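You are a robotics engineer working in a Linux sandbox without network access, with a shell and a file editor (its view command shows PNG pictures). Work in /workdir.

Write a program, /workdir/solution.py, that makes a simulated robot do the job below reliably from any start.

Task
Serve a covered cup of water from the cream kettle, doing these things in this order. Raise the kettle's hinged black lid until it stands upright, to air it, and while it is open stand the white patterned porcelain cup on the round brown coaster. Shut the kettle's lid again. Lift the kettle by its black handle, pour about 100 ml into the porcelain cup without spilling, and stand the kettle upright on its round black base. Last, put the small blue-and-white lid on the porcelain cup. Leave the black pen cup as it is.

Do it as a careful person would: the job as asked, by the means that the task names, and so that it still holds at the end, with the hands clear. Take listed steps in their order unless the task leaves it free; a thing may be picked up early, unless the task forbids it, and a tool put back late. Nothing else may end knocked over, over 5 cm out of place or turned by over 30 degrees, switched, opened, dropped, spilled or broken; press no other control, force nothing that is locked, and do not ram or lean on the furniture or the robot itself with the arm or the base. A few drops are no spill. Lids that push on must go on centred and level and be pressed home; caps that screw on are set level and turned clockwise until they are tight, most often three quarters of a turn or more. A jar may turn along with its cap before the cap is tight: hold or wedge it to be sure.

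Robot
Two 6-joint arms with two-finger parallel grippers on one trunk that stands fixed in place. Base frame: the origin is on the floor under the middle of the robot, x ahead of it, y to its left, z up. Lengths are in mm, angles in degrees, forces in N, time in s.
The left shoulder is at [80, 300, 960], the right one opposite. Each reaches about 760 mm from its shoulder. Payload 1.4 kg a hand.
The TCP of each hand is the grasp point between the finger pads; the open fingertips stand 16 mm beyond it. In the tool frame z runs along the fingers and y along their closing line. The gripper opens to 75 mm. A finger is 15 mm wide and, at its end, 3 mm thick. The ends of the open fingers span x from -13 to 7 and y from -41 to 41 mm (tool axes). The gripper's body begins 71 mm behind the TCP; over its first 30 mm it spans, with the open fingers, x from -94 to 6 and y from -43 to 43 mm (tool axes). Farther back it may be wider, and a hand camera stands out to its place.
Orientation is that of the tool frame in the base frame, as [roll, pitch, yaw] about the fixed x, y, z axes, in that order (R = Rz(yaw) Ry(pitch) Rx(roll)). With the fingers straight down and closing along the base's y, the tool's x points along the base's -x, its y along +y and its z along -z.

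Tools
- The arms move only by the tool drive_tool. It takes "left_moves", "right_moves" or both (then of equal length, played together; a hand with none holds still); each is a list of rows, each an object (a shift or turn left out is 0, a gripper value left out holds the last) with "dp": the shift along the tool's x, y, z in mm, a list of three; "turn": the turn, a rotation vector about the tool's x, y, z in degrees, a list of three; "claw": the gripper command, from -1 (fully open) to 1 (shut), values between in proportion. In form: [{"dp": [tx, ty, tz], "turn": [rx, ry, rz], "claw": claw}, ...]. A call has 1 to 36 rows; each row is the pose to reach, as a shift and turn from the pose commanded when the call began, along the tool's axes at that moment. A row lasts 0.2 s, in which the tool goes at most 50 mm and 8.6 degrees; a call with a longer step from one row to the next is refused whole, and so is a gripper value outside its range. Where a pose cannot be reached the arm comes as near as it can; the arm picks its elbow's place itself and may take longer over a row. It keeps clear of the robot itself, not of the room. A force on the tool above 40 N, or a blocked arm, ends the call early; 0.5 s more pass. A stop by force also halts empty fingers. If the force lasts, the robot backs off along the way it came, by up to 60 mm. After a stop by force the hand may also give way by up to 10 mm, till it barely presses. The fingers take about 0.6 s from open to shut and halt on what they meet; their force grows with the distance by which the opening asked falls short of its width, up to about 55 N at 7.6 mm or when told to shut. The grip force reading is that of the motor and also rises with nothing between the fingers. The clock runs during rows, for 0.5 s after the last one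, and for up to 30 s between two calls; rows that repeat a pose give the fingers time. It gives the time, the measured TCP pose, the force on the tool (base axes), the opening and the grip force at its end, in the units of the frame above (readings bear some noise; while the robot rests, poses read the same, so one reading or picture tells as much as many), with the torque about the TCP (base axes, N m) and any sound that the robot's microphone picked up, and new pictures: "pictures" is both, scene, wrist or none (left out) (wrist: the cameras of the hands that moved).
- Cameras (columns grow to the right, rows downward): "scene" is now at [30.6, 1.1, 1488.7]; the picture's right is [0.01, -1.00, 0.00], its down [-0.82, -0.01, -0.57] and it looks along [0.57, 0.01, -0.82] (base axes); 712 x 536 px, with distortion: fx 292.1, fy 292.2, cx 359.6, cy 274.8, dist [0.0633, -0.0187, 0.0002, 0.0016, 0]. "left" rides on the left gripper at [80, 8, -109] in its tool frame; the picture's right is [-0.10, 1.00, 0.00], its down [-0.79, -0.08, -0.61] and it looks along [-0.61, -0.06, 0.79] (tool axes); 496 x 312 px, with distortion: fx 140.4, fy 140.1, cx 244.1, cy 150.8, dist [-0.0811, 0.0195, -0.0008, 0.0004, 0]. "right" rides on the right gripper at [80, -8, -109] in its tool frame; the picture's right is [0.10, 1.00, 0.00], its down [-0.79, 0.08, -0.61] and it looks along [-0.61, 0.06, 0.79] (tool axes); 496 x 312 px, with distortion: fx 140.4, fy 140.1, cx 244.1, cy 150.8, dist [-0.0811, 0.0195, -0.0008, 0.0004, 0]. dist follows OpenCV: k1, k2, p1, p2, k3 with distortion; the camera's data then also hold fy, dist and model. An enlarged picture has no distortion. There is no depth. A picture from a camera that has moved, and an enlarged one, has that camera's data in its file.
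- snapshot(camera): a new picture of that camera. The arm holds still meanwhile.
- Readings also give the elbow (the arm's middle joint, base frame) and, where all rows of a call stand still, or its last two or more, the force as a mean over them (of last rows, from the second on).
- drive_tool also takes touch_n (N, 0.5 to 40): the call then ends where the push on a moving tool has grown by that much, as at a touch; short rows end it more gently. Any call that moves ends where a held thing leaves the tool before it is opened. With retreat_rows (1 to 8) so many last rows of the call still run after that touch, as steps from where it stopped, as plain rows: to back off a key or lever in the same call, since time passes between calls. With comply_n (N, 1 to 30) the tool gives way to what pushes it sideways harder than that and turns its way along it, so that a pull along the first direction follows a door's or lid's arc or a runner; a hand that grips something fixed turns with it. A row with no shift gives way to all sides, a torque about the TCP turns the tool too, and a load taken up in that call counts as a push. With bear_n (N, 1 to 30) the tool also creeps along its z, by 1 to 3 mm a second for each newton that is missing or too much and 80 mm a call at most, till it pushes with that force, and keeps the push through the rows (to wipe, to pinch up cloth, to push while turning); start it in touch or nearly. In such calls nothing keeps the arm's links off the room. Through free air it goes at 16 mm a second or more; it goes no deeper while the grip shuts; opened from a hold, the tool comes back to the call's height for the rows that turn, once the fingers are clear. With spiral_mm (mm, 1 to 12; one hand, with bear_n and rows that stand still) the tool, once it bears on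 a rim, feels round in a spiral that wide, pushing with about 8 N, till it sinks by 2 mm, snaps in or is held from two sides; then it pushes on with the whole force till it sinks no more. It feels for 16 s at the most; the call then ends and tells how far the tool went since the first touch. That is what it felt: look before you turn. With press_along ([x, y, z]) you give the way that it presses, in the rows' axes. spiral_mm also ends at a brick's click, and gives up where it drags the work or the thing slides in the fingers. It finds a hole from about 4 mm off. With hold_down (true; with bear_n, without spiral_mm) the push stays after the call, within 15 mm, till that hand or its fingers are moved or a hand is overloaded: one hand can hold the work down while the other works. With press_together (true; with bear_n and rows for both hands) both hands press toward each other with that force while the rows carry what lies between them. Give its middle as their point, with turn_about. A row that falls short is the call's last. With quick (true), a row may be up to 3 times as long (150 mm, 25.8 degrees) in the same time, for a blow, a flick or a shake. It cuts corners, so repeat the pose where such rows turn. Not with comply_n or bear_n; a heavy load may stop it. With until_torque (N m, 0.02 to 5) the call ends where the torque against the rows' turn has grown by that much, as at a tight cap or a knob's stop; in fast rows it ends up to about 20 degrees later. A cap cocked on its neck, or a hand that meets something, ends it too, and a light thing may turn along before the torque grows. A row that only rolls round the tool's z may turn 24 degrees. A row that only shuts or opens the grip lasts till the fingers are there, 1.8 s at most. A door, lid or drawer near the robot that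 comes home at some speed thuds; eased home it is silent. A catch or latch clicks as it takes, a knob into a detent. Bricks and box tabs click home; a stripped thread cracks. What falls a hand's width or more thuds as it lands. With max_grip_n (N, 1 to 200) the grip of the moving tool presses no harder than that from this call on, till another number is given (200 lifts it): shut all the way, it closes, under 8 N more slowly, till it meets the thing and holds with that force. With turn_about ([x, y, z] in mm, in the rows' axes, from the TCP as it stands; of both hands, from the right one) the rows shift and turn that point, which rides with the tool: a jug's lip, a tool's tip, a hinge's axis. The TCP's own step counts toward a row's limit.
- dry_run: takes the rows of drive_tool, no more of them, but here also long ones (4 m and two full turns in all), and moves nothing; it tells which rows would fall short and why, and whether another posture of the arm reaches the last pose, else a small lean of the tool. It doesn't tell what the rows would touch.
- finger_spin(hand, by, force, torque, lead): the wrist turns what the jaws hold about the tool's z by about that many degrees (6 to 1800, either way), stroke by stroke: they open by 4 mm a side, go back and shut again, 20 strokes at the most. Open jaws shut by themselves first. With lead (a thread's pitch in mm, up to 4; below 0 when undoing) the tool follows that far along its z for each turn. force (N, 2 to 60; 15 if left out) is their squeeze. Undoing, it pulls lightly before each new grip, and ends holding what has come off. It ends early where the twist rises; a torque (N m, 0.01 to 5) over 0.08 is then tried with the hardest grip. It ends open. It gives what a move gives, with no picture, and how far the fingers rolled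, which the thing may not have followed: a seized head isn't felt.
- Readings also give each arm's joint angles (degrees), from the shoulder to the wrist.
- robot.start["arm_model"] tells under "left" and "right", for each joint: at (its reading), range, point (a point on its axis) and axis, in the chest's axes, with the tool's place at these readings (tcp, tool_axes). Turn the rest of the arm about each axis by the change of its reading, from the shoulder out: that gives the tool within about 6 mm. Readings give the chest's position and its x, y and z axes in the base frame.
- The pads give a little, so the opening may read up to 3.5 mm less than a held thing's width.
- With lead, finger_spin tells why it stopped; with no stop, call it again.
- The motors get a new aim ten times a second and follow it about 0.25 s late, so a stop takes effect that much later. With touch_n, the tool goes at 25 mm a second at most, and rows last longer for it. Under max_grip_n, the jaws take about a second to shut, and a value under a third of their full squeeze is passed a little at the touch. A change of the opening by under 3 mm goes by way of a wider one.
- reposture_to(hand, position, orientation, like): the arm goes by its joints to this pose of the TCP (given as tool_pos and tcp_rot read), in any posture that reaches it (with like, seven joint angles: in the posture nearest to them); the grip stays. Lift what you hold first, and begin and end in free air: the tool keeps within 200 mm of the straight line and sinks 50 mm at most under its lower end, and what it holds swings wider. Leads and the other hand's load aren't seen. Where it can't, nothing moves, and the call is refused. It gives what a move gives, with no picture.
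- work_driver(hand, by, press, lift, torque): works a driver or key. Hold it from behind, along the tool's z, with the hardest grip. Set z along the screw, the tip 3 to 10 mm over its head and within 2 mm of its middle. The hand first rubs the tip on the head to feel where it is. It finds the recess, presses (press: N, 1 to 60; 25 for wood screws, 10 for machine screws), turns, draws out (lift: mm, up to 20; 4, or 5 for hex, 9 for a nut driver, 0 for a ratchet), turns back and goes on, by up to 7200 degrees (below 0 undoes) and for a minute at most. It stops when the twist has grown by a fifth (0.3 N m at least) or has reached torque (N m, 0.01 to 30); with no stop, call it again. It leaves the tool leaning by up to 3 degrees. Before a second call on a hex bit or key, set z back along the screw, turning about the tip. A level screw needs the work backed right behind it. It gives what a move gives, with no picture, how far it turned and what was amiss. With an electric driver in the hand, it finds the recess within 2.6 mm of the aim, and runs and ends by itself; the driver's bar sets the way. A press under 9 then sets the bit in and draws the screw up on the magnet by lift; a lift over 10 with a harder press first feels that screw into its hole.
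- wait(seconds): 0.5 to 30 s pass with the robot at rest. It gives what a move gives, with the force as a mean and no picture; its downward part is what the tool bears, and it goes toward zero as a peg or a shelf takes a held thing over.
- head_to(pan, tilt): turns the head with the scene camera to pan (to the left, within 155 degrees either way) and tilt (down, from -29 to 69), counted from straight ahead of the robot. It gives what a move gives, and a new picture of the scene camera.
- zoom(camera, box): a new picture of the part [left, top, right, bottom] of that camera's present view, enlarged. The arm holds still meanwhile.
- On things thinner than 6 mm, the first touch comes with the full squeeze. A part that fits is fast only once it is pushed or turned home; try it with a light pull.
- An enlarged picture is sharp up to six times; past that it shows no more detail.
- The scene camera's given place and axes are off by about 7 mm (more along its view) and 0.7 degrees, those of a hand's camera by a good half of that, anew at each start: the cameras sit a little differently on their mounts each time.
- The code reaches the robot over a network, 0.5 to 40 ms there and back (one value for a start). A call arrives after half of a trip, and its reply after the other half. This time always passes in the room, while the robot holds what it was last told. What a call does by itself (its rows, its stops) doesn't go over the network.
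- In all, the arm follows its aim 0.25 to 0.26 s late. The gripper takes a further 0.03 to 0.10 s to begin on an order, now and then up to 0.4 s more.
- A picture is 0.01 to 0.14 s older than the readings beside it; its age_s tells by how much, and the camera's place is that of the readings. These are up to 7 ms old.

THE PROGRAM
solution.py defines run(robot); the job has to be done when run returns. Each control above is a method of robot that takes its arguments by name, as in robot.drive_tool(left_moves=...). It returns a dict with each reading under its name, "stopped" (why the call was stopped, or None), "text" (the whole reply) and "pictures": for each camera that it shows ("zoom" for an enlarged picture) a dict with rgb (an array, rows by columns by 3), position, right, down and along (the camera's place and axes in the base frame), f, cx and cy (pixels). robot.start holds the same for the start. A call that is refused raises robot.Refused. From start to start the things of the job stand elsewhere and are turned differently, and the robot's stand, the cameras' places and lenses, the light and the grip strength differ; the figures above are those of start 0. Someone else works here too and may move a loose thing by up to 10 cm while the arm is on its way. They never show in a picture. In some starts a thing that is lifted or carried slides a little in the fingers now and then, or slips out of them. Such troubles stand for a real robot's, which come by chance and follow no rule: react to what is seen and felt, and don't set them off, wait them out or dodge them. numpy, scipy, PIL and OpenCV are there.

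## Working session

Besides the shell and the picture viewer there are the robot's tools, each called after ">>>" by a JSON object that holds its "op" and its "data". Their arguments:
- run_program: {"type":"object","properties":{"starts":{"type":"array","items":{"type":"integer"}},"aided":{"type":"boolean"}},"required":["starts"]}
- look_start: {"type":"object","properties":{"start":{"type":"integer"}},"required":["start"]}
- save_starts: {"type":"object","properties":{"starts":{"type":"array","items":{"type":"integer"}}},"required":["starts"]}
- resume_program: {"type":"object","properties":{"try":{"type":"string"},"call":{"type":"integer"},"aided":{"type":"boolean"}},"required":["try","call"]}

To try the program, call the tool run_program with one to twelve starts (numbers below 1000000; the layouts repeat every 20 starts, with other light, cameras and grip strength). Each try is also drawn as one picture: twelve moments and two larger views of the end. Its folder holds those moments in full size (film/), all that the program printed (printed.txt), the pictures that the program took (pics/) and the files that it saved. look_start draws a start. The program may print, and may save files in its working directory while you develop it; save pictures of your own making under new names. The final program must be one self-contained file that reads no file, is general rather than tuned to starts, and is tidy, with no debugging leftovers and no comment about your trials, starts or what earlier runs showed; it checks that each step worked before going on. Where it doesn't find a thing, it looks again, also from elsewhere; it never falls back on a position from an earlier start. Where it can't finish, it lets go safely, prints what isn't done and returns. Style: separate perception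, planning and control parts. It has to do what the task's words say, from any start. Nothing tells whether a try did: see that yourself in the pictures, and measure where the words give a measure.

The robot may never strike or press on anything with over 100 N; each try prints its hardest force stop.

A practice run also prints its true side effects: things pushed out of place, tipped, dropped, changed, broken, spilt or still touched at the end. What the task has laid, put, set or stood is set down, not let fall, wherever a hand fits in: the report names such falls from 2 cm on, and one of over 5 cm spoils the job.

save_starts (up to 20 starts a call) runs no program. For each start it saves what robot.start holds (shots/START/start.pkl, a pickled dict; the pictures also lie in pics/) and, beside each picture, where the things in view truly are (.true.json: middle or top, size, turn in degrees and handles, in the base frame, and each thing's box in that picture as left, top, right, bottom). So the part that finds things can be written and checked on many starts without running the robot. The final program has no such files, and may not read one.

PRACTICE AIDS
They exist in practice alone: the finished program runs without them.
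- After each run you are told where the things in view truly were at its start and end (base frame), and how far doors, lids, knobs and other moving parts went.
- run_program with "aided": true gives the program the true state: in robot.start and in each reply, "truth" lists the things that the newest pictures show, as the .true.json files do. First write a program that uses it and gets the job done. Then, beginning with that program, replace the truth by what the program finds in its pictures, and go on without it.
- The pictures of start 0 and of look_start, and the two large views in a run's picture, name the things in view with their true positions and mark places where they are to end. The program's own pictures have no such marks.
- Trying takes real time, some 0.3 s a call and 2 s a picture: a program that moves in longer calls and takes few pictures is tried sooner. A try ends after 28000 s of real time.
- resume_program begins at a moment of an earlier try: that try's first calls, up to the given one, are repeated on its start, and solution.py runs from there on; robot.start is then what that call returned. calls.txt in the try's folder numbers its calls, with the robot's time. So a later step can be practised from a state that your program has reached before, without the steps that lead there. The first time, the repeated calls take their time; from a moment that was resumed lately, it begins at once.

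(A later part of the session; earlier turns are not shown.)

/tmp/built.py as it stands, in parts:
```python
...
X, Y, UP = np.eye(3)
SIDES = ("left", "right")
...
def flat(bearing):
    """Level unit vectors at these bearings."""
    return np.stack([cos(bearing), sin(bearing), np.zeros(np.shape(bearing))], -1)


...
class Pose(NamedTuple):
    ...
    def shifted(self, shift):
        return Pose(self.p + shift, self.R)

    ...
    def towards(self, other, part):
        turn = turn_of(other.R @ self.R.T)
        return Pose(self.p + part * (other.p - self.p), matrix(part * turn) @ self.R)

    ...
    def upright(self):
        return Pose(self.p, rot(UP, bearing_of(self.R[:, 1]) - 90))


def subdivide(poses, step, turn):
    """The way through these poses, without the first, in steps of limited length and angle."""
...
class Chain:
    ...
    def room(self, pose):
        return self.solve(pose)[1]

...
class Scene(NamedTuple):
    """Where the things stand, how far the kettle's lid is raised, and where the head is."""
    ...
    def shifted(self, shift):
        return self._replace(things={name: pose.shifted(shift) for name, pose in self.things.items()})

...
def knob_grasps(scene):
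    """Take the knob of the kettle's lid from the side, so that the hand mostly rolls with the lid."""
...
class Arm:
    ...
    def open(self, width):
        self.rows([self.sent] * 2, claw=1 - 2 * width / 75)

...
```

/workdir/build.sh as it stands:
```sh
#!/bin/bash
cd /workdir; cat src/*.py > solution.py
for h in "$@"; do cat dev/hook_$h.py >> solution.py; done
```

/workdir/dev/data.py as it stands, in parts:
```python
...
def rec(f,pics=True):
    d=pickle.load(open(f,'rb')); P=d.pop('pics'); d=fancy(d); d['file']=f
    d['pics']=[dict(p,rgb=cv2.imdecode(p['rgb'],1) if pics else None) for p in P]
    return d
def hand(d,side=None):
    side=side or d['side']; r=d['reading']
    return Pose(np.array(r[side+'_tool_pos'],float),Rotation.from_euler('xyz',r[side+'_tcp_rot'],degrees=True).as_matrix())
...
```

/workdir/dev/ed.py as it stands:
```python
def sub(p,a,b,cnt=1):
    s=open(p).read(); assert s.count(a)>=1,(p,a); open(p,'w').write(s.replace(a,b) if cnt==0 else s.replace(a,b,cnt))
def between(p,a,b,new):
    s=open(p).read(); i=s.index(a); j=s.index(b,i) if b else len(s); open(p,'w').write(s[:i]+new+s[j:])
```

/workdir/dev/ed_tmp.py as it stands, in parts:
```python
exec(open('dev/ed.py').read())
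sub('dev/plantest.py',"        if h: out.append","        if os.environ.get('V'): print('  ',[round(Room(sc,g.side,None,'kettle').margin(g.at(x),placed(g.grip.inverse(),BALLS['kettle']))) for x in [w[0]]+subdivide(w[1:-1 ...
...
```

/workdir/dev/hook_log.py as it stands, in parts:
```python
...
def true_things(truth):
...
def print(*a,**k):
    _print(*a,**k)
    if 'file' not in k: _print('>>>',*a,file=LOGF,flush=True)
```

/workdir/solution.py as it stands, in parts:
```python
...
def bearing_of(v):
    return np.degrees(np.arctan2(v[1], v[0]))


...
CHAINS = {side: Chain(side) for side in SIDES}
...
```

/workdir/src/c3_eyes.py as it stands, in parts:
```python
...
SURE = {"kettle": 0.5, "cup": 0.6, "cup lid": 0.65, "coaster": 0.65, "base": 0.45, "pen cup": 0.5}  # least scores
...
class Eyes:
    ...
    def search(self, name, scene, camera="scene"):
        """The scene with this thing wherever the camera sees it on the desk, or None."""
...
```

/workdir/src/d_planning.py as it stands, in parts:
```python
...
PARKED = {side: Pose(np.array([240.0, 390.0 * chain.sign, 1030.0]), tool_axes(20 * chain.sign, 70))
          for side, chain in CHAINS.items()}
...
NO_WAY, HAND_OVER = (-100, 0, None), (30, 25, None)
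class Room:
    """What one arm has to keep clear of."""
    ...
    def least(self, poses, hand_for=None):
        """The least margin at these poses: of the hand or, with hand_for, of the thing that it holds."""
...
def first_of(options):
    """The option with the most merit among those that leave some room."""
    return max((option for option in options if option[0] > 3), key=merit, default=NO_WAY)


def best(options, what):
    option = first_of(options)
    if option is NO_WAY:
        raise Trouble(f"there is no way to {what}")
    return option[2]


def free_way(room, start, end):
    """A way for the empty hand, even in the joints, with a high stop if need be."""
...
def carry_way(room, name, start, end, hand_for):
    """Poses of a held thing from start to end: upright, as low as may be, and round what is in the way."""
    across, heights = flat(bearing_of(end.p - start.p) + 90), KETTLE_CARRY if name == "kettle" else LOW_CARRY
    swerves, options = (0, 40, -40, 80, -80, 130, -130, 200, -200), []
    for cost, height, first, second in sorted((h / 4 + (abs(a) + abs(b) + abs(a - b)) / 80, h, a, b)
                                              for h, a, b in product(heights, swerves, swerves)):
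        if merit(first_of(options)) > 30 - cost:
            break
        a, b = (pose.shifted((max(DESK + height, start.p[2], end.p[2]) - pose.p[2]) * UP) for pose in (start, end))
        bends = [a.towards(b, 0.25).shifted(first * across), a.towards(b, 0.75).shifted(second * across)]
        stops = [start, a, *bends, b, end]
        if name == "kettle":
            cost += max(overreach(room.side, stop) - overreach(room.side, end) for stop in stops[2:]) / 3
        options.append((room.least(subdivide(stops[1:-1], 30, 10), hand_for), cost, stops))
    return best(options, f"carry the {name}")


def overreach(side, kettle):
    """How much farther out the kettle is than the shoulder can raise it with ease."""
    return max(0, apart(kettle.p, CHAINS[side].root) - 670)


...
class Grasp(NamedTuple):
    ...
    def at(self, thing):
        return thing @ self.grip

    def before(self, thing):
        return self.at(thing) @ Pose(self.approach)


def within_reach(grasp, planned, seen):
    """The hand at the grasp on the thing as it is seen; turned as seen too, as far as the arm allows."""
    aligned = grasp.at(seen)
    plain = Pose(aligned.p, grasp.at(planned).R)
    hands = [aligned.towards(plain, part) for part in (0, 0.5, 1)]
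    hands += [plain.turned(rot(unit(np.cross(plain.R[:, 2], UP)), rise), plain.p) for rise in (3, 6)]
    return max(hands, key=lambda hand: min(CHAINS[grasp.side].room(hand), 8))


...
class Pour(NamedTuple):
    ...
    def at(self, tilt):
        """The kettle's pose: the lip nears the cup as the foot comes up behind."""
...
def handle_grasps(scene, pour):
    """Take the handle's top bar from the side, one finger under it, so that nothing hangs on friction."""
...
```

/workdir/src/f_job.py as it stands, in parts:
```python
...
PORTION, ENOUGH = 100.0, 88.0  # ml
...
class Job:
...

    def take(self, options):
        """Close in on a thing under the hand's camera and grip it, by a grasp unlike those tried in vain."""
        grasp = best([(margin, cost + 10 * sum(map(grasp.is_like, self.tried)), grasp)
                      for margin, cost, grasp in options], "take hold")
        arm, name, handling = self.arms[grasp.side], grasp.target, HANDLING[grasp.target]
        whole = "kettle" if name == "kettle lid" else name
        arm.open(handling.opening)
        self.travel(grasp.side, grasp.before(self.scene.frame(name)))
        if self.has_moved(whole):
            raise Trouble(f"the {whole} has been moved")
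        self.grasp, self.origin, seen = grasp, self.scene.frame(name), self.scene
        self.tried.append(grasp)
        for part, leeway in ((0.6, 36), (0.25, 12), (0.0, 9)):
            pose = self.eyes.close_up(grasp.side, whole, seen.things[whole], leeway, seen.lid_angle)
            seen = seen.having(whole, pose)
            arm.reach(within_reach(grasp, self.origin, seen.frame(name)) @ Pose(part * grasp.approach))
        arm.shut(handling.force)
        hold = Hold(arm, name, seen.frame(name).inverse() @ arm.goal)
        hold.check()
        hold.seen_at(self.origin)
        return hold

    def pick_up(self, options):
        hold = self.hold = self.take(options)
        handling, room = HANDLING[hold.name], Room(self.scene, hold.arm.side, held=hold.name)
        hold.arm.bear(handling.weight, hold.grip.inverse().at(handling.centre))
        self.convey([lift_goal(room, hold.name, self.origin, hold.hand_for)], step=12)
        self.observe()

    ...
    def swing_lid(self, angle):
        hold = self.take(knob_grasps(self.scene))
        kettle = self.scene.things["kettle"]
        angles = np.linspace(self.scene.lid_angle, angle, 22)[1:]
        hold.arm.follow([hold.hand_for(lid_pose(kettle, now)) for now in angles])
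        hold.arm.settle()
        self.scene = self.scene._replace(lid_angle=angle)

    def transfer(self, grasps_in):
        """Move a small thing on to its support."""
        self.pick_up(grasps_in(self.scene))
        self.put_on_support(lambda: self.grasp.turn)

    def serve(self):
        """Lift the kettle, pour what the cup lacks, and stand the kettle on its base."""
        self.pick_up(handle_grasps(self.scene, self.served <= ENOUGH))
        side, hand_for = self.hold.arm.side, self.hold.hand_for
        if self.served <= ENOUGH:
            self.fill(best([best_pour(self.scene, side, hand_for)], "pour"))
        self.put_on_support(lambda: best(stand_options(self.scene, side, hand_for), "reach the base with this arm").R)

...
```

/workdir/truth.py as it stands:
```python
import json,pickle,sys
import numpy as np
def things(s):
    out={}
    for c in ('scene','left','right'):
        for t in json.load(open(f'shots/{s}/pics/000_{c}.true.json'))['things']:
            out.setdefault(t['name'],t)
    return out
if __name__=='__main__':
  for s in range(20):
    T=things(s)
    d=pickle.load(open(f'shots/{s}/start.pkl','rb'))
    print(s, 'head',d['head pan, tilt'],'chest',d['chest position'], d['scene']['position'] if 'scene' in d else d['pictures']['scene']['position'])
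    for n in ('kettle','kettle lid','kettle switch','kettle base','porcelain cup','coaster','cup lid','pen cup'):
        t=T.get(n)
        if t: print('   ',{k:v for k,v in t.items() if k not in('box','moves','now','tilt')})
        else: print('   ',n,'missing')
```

View /workdir/runs/052_start206/film.png

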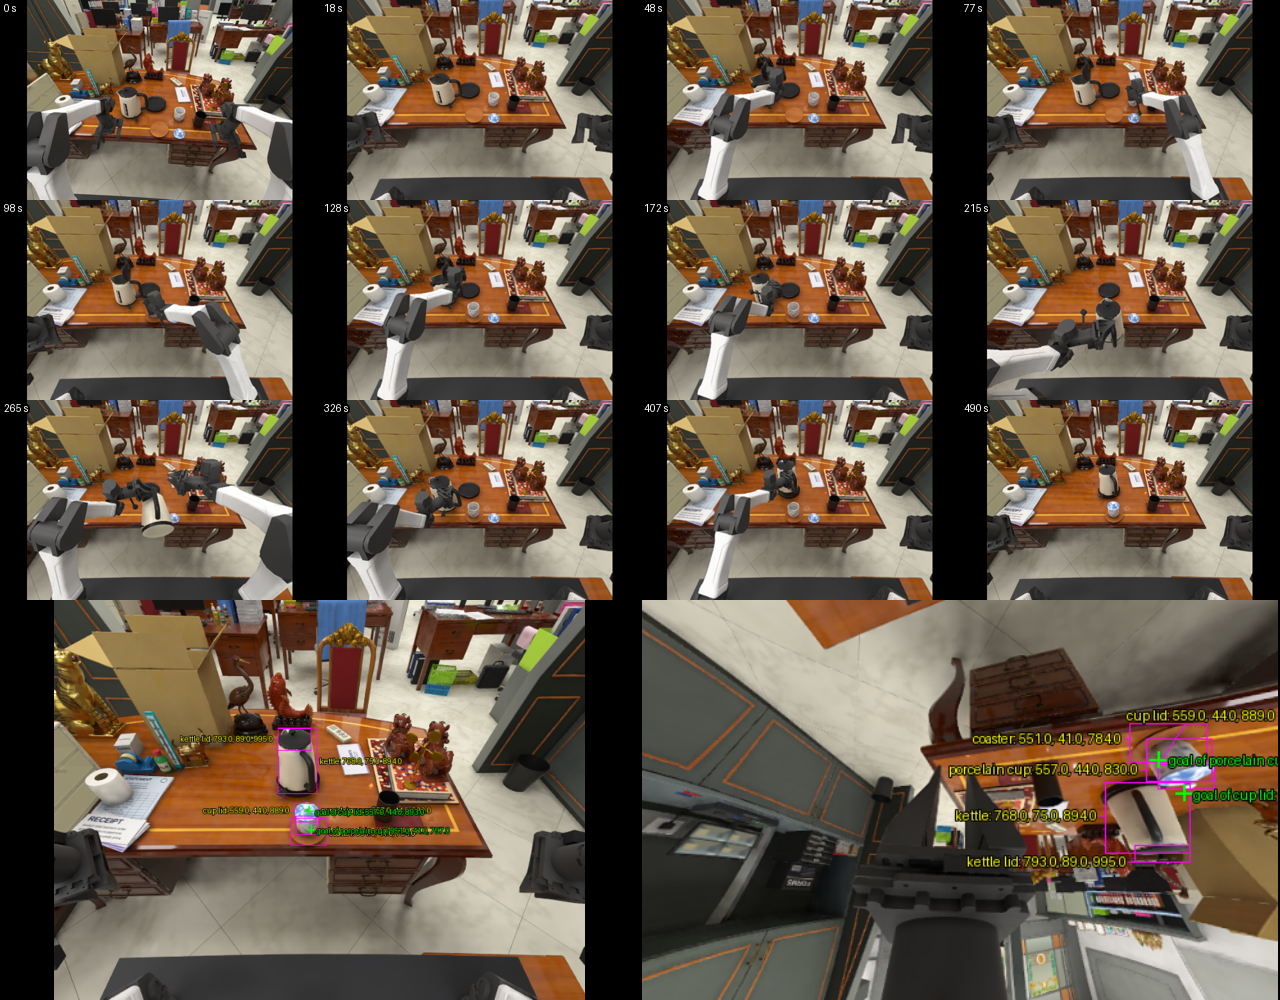

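```bash
cd /workdir; python - <<'E'
exec(open('dev/ed.py').read())
sub('src/d_planning.py','''        stops = [start, a, *bends, b, end]
        if name == "kettle":
            cost += max(overreach(room.side, stop) - overreach(room.side, end) for stop in stops[2:]) / 3
        options.append((room.least(subdivide(stops[1:-1], 30, 10), hand_for), cost, stops))
''','''        ways = [(cost, [start, a, *bends, b, end])]
        if name == "kettle":
            cost += max(overreach(room.side, stop) - overreach(room.side, end) for stop in (*bends, b)) / 3
            ways = [(cost, [start, a, *bends, b, end]), (cost + 4, [start, a, *bends, b.towards(end, 0.8), end])]
        options += [(room.least(subdivide(stops[1:-1], 30, 10), hand_for), cost, stops) for cost, stops in ways]
''')
between('src/d_planning.py','        ways = [(cost, [start, a, *bends, b, end])]','    return best(options, f"carry','''        lasts = [b]
        if name == "kettle":  # far out, the arm may not reach as high as it does on the way
            cost += max(overreach(room.side, stop) - overreach(room.side, end) for stop in (*bends, b)) / 3
            lasts.append(b.towards(end, 0.8))
        options += [(room.least(subdivide([a, *bends, last], 30, 10), hand_for), cost + (b.p[2] - last.p[2]) / 15,
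                     [start, a, *bends, last, end]) for last in lasts]
''')
E
sed -n '/^def carry_way/,/^def overreach/p' src/d_planning.py; ./build.sh log; cd /tmp; (timeout 550 python /workdir/dev/mc.py none 12 7 6 > mca.txt & timeout 550 python /workdir/dev/plantest.py 0 1 2 3 4 5 6 7 8 9 10 11 12 13 14 15 16 17 18 19 > p3.txt; wait); cat mca.txt; diff <(sed 's/ [0-9]*s$//' p2.txt) <(sed 's/ [0-9]*s$//' p3.txt) | sed 's/knob.*| handle/handle/; s/| lid.*z115//'; awk '{printf "%s ",$NF}' p3.txt
```

```text
def carry_way(room, name, start, end, hand_for):
    """Poses of a held thing from start to end: upright, as low as may be, and round what is in the way."""
    across, heights = flat(bearing_of(end.p - start.p) + 90), KETTLE_CARRY if name == "kettle" else LOW_CARRY
    swerves, options = (0, 40, -40, 80, -80, 130, -130, 200, -200), []
    for cost, height, first, second in sorted((h / 4 + (abs(a) + abs(b) + abs(a - b)) / 80, h, a, b)
                                              for h, a, b in product(heights, swerves, swerves)):
        if merit(first_of(options)) > 30 - cost:
            break
        a, b = (pose.shifted((max(DESK + height, start.p[2], end.p[2]) - pose.p[2]) * UP) for pose in (start, end))
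        bends = [a.towards(b, 0.25).shifted(first * across), a.towards(b, 0.75).shifted(second * across)]
        lasts = [b]
        if name == "kettle":  # far out, the arm may not reach as high as it does on the way
            cost += max(overreach(room.side, stop) - overreach(room.side, end) for stop in (*bends, b)) / 3
            lasts.append(b.towards(end, 0.8))
        options += [(room.least(subdivide([a, *bends, last], 30, 10), hand_for), cost + (b.p[2] - last.p[2]) / 15,
                     [start, a, *bends, last, end]) for last in lasts]
    return best(options, f"carry the {name}")


def overreach(side, kettle):
none 7 {'ok': 12}
none 6 {'ok': 12}
7,8c7,8
< 6 handle l h2 p-0 R56 | over 0>0 | pm20 sw15 r0 | b20 v0.0 | z125 o0 m29 | watch [  -3.7 -103.7  292.9] | stand b40 over 99 | z125 m23 
< 7 handle l h2 p-0 R56 | over 0>0 | pm22 sw0 r85 | b20 v0.0 | z137 o0 m25 | watch [  8.8 -98.  324.7] | stand b40 over 99 | z137 m21 
---
> 6 handle l h2 p-0 R56 | over 0>0 | pm20 sw15 r0 | b20 v0.0 | z125 o0 m29 | watch [  -3.7 -103.7  292.9] | stand b40 over 99 | z125 m29 
> 7 handle l h2 p-0 R56 | over 0>0 | pm22 sw0 r85 | b20 v0.0 | z137 o0 m25 | watch [  8.8 -98.  324.7] | stand b40 over 99 | z137 m28 
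10c10
< 9 handle r h2 p-0 R56 | over 78>0 | pm40 sw0 r85 | b110 v1.0 | z137 o0 m40 | stand b70 over 94 | z137 m25 
---
> 9 handle r h2 p-0 R56 | over 78>0 | pm40 sw0 r85 | b110 v1.0 | z137 o0 m40 | stand b70 over 94 | z137 m35 
12c12
< 11 handle r h2 p-0 R56 | over 78>47 | pm40 sw0 r85 | b110 v1.0 | z137 o47 m40 | stand b70 over 94 | z137 m25 
---
> 11 handle r h2 p-0 R56 | over 78>47 | pm40 sw0 r85 | b110 v1.0 | z137 o47 m40 | stand b70 over 94 | z137 m35 
14,17c14,17
< 13 handle r h2 p-0 R56 | over 78>0 | pm39 sw0 r85 | b110 v1.0 | z137 o0 m40 | stand b70 over 94 | z137 m25 
< 14 handle r h2 p-0 R56 | over 78>0 | pm35 sw0 r85 | b100 v1.0 | z137 o0 m40 | stand b70 over 94 | z137 m25 
< 15 handle r h2 p-0 R41 | over 0>0 | pm37 sw0 r85 | b100 v1.0 | z137 o0 m39 | stand b60 over 103 | z137 m19 
< 16 handle r h2 p-0 R56 | over 78>0 | pm40 sw0 r85 | b100 v1.0 | z137 o0 m40 | stand b70 over 94 | z137 m25 
---
> 13 handle r h2 p-0 R56 | over 78>0 | pm39 sw0 r85 | b110 v1.0 | z137 o0 m40 | stand b70 over 94 | z137 m35 
> 14 handle r h2 p-0 R56 | over 78>0 | pm35 sw0 r85 | b100 v1.0 | z137 o0 m40 | stand b70 over 94 | z137 m35 
> 15 handle r h2 p-0 R41 | over 0>0 | pm37 sw0 r85 | b100 v1.0 | z137 o0 m39 | stand b60 over 103 | z137 m29 
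> 16 handle r h2 p-0 R56 | over 78>0 | pm40 sw0 r85 | b100 v1.0 | z137 o0 m40 | stand b70 over 94 | z137 m35 
19c19
< 18 handle r h2 p-0 R56 | over 78>23 | pm33 sw0 r85 | b120 v1.0 | z137 o23 m40 | stand b70 over 94 | z137 m25 
---
> 18 handle r h2 p-0 R56 | over 78>23 | pm33 sw0 r85 | b120 v1.0 | z137 o23 m40 | stand b70 over 94 | z137 m35 
3s 3s 2s 10s 8s 4s 8s 9s 9s 3s 5s 3s 4s 3s 3s 2s 3s 9s 3s 4s 
```

```bash
cd /workdir; cat > /tmp/f.py <<'E'
__name__='x'
exec(open('/workdir/dev/replay.py').read())
import re
errs={}
for f in sorted(glob.glob('/workdir/runs/0[345]*/log.txt')):
    r=f.split('/')[-2]
    if int(r[:3])<34 or r[:3] in('044','045','046','047','048'): continue
    L=[re.search(r'err \[(.*?)\]',l) for l in open(f) if 'confirm kettle' in l and 'NO' not in l]
    if len(L)>1 and L[1]: errs[r.split('start')[1]]=np.array(L[1][1].split(),float)
E=np.array(list(errs.values())); print(len(E),'mean',E.mean(0),'sd',E.std(0),'max',E.max(0),'min',E.min(0))
T=true_things(things(0).values()); th={n:T[n] for n in SURE}; th['kettle']=th['kettle'].upright()
print('dx\\dy',list(range(-21,22,7)))
for dx in range(-7,36,7):
    row=[]
    for dy in range(-21,22,7):
        sc=Scene(th,0,np.array([35,0,1495.])).shifted(np.array([dx,dy,0.])); o=knob_grasps(sc)
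        row.append('%4.0f/%-4.0f'%tuple(max(m for m,c,g in o if g.side==s) for s in SIDES))
    print('%3d'%dx,*row)
E
python /tmp/f.py
```

```text
45 mean [-0.5  1.  -1.1] sd [7.6 7.1 1.9] max [16.2 16.1  2.3] min [-17.  -19.3  -5.8]
dx\dy [-21, -14, -7, 0, 7, 14, 21]
 -7 -100/17      4/15      7/15     10/14     12/13     15/10     16/9   
  0 -101/15   -101/14      3/14      6/11      9/11     11/8      14/6   
  7 -101/14   -100/12   -100/11   -100/9       5/7       8/5      10/-101
 14 -101/12   -100/10   -101/8    -100/6    -101/3       4/-103    6/-106
 21 -100/8    -101/6    -101/4    -100/-102 -100/-105 -100/-109 -100/-112
 28 -101/4    -100/-101 -100/-104 -102/-108 -100/-111 -100/-115 -100/-118
 35 -101/-104 -100/-107 -101/-111 -102/-114 -100/-117 -101/-121 -101/-124
```

```bash
cd /workdir; python - <<'E'
exec(open('dev/ed.py').read())
sub('src/d_planning.py','''def within_reach(grasp, planned, seen):''','''def choose_grasp(grasps_in, scene, tried):
    """The best grasp that is unlike those tried in vain. What seems just out of reach may truly be nearer."""
    options = grasps_in(scene)
    if first_of(options) is NO_WAY:
        options = grasps_in(scene.shifted(-15 * X))
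    return best([(margin, cost + 10 * sum(map(grasp.is_like, tried)), grasp) for margin, cost, grasp in options],
                "take hold")


def within_reach(grasp, planned, seen):''')
sub('src/f_job.py','''    def take(self, options):
        """Close in on a thing under the hand's camera and grip it, by a grasp unlike those tried in vain."""
        grasp = best([(margin, cost + 10 * sum(map(grasp.is_like, self.tried)), grasp)
                      for margin, cost, grasp in options], "take hold")
''','''    def take(self, grasps_in):
        """Close in on a thing under the hand's camera and grip it."""
        grasp = choose_grasp(grasps_in, self.scene, self.tried)
''')
sub('src/f_job.py','''    def pick_up(self, options):
        hold = self.hold = self.take(options)''','''    def pick_up(self, grasps_in):
        hold = self.hold = self.take(grasps_in)''')
sub('src/f_job.py','self.take(knob_grasps(self.scene))','self.take(knob_grasps)')
sub('src/f_job.py','self.pick_up(grasps_in(self.scene))','self.pick_up(grasps_in)')
sub('src/f_job.py','self.pick_up(handle_grasps(self.scene, self.served <= ENOUGH))','self.pick_up(lambda scene: handle_grasps(scene, self.served <= ENOUGH))')
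E
grep -n "self.take(\|pick_up(\|best_bearing" src/*.py; cat > /tmp/g.py <<'E'
__name__='x'
exec(open('/workdir/dev/replay.py').read())
T=true_things(things(0).values()); th={n:T[n] for n in SURE}; th['kettle']=th['kettle'].upright()
for d in ((0,0),(21,7),(28,7),(33,0)):
    sc=Scene(th,0,np.array([35,0,1495.])).shifted(np.array([*d,0.])); g=choose_grasp(knob_grasps,sc,[]); b=g.before(sc.things['kettle'])
    print(d,g.side,round(bearing_of(b.R[:,2])),'room before',round(CHAINS[g.side].room(b)),'way',len(free_way(Room(sc,g.side),PARKED[g.side],b)),'true room',round(CHAINS[g.side].room(g.at(th['kettle']))))
E
python /tmp/g.py; ./build.sh; awk 'length>120' solution.py; python -m py_compile solution.py && echo compiled; md5sum solution.py; cp solution.py /tmp/solution_v2.py
```

```text
src/f_job.py:195:    def pick_up(self, grasps_in):
src/f_job.py:196:        hold = self.hold = self.take(grasps_in)
src/f_job.py:312:        hold = self.take(knob_grasps)
src/f_job.py:321:        self.pick_up(grasps_in)
src/f_job.py:326:        self.pick_up(lambda scene: handle_grasps(scene, self.served <= ENOUGH))
(0, 0) right 20 room before 66 way 21 true room 13
(21, 7) right 25 room before 49 way 21 true room 15
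(28, 7) right 30 room before 44 way 21 true room 16
(33, 0) right 30 room before 43 way 21 true room 16
compiled
89b3deb54b04d4941b356b52f0b9cff3  solution.py
```

>>> {"op": "run_program", "data": {"starts": [200,226], "aided": false}}

```text
start 200: the program ran to its end; ended at 357 s after 420 calls; force stops 0; side effects: none; picture: runs/053_start200/film.png
truly, at the start (base frame, mm): kettle lid middle [711.0, 67.0, 979.0], turned to -0.0 degrees (shut 0.0, open 82.0); porcelain cup middle [737.0, -275.0, 823.0], turned -134.0 degrees; coaster middle [529.0, -86.0, 784.0], turned 170.0 degrees; kettle middle [710.0, 39.0, 878.0], turned -90.0 degrees; kettle base top [800.0, -110.0, 797.0], turned 90.0 degrees; cup lid middle [564.0, -292.0, 796.0], turned 179.0 degrees; pen cup middle [615.0, -435.0, 836.0], turned -90.0 degrees; receipt pad middle [548.0, 513.0, 798.0], turned -98.0 degrees; envelope middle [550.0, 511.0, 794.0], turned -105.0 degrees; envelope middle [551.0, 509.0, 790.0], turned -110.0 degrees; notebook middle [615.0, -485.0, 783.0], turned -90.0 degrees; kettle switch middle [613.0, 15.0, 802.0], turned to -0.0 degrees (shut 0.0, open 14.0); paper stack middle [684.0, 515.0, 784.0], turned -93.0 degrees; tissue roll middle [705.0, 562.0, 839.0], turned -90.0 degrees; brass windmill middle [735.0, -550.0, 921.0], turned -125.0 degrees; windmill rotor middle [722.0, -541.0, 1011.0], turned to 0.0 degrees (shut 0.0, open 360.0)
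truly, at the end (base frame, mm): kettle lid middle [797.0, -113.0, 995.0], turned to -0.0 degrees (shut 0.0, open 82.0); porcelain cup middle [532.0, -84.0, 830.0], turned -111.0 degrees; coaster middle [529.0, -86.0, 784.0], turned 170.0 degrees; kettle middle [791.0, -141.0, 894.0], turned -100.0 degrees; cup lid middle [536.0, -83.0, 889.0], turned -165.0 degrees; receipt pad middle [548.0, 513.0, 798.0], turned -98.0 degrees; envelope middle [550.0, 511.0, 794.0], turned -105.0 degrees; envelope middle [551.0, 509.0, 790.0], turned -110.0 degrees; pen cup middle [615.0, -435.0, 836.0], turned -90.0 degrees
truly, parts that move: kettle lid turns from 0 (shut) to 82 (open) degrees: -0 at the start, -0 to 82 on the way, -0 at the end; kettle switch turns from 0 (shut) to 14 (open) degrees: -0 at the start, -0 to -0 on the way, 0 at the end; windmill rotor turns from 0 (shut) to 360 (open) degrees: 0 at the start, 0 to 0 on the way, 0 at the end; right top desk drawer slides from 0 (shut) to 360 (open) mm: 0 at the start, 0 to 0 on the way, 0 at the end; remote cooler key slides from 0 (shut) to 3 (open) mm: -0 at the start, -0 to -0 on the way, -0 at the end; remote warmer key slides from 0 (shut) to 3 (open) mm: -0 at the start, -0 to -0 on the way, -0 at the end
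While trying to put the lid on the cup: the cup lid has been moved.
Done: the covered cup holds about 102 ml.

start 226: the program ran to its end; ended at 391 s after 449 calls; force stops 0; side effects: none; picture: runs/053_start226/film.png
truly, at the start (base frame, mm): kettle lid middle [711.0, 267.0, 979.0], turned to -0.0 degrees (shut 0.0, open 82.0); porcelain cup middle [664.0, -100.0, 823.0], turned 47.0 degrees; coaster middle [551.0, 41.0, 784.0], turned -10.0 degrees; kettle middle [710.0, 239.0, 878.0], turned -90.0 degrees; kettle base top [800.0, 90.0, 797.0], turned 90.0 degrees; cup lid middle [527.0, -96.0, 796.0], turned 109.0 degrees; pen cup middle [615.0, -235.0, 836.0], turned -90.0 degrees; notebook middle [615.0, -285.0, 783.0], turned -90.0 degrees; kettle switch middle [613.0, 215.0, 802.0], turned to -0.0 degrees (shut 0.0, open 14.0); brass windmill middle [735.0, -350.0, 921.0], turned -125.0 degrees; windmill rotor middle [722.0, -341.0, 1011.0], turned to 0.0 degrees (shut 0.0, open 360.0); right shallow desk drawer middle [735.0, -245.0, 661.0], slid to 0.0 (shut 0.0, open 360.0)
truly, at the end (base frame, mm): kettle lid middle [792.0, 90.0, 995.0], turned to -0.0 degrees (shut 0.0, open 82.0); porcelain cup middle [556.0, 44.0, 830.0], turned 58.0 degrees; coaster middle [551.0, 41.0, 784.0], turned -10.0 degrees; kettle middle [770.0, 72.0, 894.0], turned -140.0 degrees; cup lid middle [557.0, 44.0, 889.0], turned 107.0 degrees
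truly, parts that move: kettle lid turns from 0 (shut) to 82 (open) degrees: -0 at the start, -0 to 81.9 on the way, -0 at the end; kettle switch turns from 0 (shut) to 14 (open) degrees: -0 at the start, -0 to -0 on the way, 0 at the end; windmill rotor turns from 0 (shut) to 360 (open) degrees: 0 at the start, 0 to 0 on the way, 0 at the end; right shallow desk drawer slides from 0 (shut) to 360 (open) mm: 0 at the start, 0 to 0 on the way, 0 at the end; right top desk drawer slides from 0 (shut) to 360 (open) mm: 0 at the start, 0 to 0 on the way, 0 at the end; remote cooler key slides from 0 (shut) to 3 (open) mm: -0 at the start, -0 to -0 on the way, -0 at the end
Done: the covered cup holds about 98 ml.
```

```bash
cd /workdir; cat > /tmp/h.py <<'E'
exec(open('/workdir/dev/data.py').read())
rows={'cup':[],'cup lid':[]}
for run in sorted(glob.glob('/workdir/runs/04[239]_*')+glob.glob('/workdir/runs/050_*')):
    R=[rec(f,False) for f in sorted(glob.glob(run+'/d*.pkl'))]
    for name,sup in (('cup','coaster'),('cup lid','cup')):
        idx=[i for i,d in enumerate(R) if d['kind']=='close_up' and d['args'][1]==sup and d['kw'].get('others')]
        if len(idx)<2: continue
        i=idx[-1]; d=R[i]; side=d['args'][0]; H=hand(d,side); u=flat(bearing_of(H.R[:,2])); B=np.array([u,np.cross(UP,u),UP])
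        held=d['kw']['others'][name]; seen=d['res']
        if seen is None: continue
        est=held.p-seen.p; tru=d['truth'][name].p-d['truth'][sup].p
        e=R[-1]['truth']; end=e[name].p-e[sup].p
        nxt=next(q for q in R[i+1:] if q['kind']=='confirm' and q['args'][0]==name)['truth']; end=nxt[name].p-nxt[sup].p
        rows[name].append(np.r_[B@(seen.R.T@est),B@tru,(B@end)[:2]])
for n,v in rows.items():
    v=np.array(v); print(n,len(v),'est(fwd,left,up) true(fwd,left,up) end(fwd,left)'); print('  mean',v.mean(0)); print('  sd  ',v.std(0)); print('  true-est',(v[:,3:6]-v[:,:3]).mean(0),(v[:,3:6]-v[:,:3]).std(0))
E
python /tmp/h.py
```

```text
cup 20 est(fwd,left,up) true(fwd,left,up) end(fwd,left)
  mean [ 0.2  0.1 22.4  0.8  0.2 22.3  4.3  0.8]
  sd   [1.  1.4 1.1 0.8 1.3 1.  1.6 0.8]
  true-est [ 0.6  0.1 -0.1] [0.4 0.5 0.4]
cup lid 20 est(fwd,left,up) true(fwd,left,up) end(fwd,left)
  mean [  0.4   0.6  99.1   0.6   0.7 102.6   1.5   0.2]
  sd   [0.8 1.  1.  0.9 1.1 1.  0.8 1.1]
  true-est [0.2 0.  3.5] [0.6 0.5 0.5]
```

```bash
cd /workdir; md5sum solution.py /tmp/solution_v2.py; wc -l solution.py; ls
```

```text
89b3deb54b04d4941b356b52f0b9cff3  solution.py
89b3deb54b04d4941b356b52f0b9cff3  /tmp/solution_v2.py
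1829 solution.py
__pycache__
build.sh
dev
pics
runs
shots
solution.py
src
start0
truth.py
```

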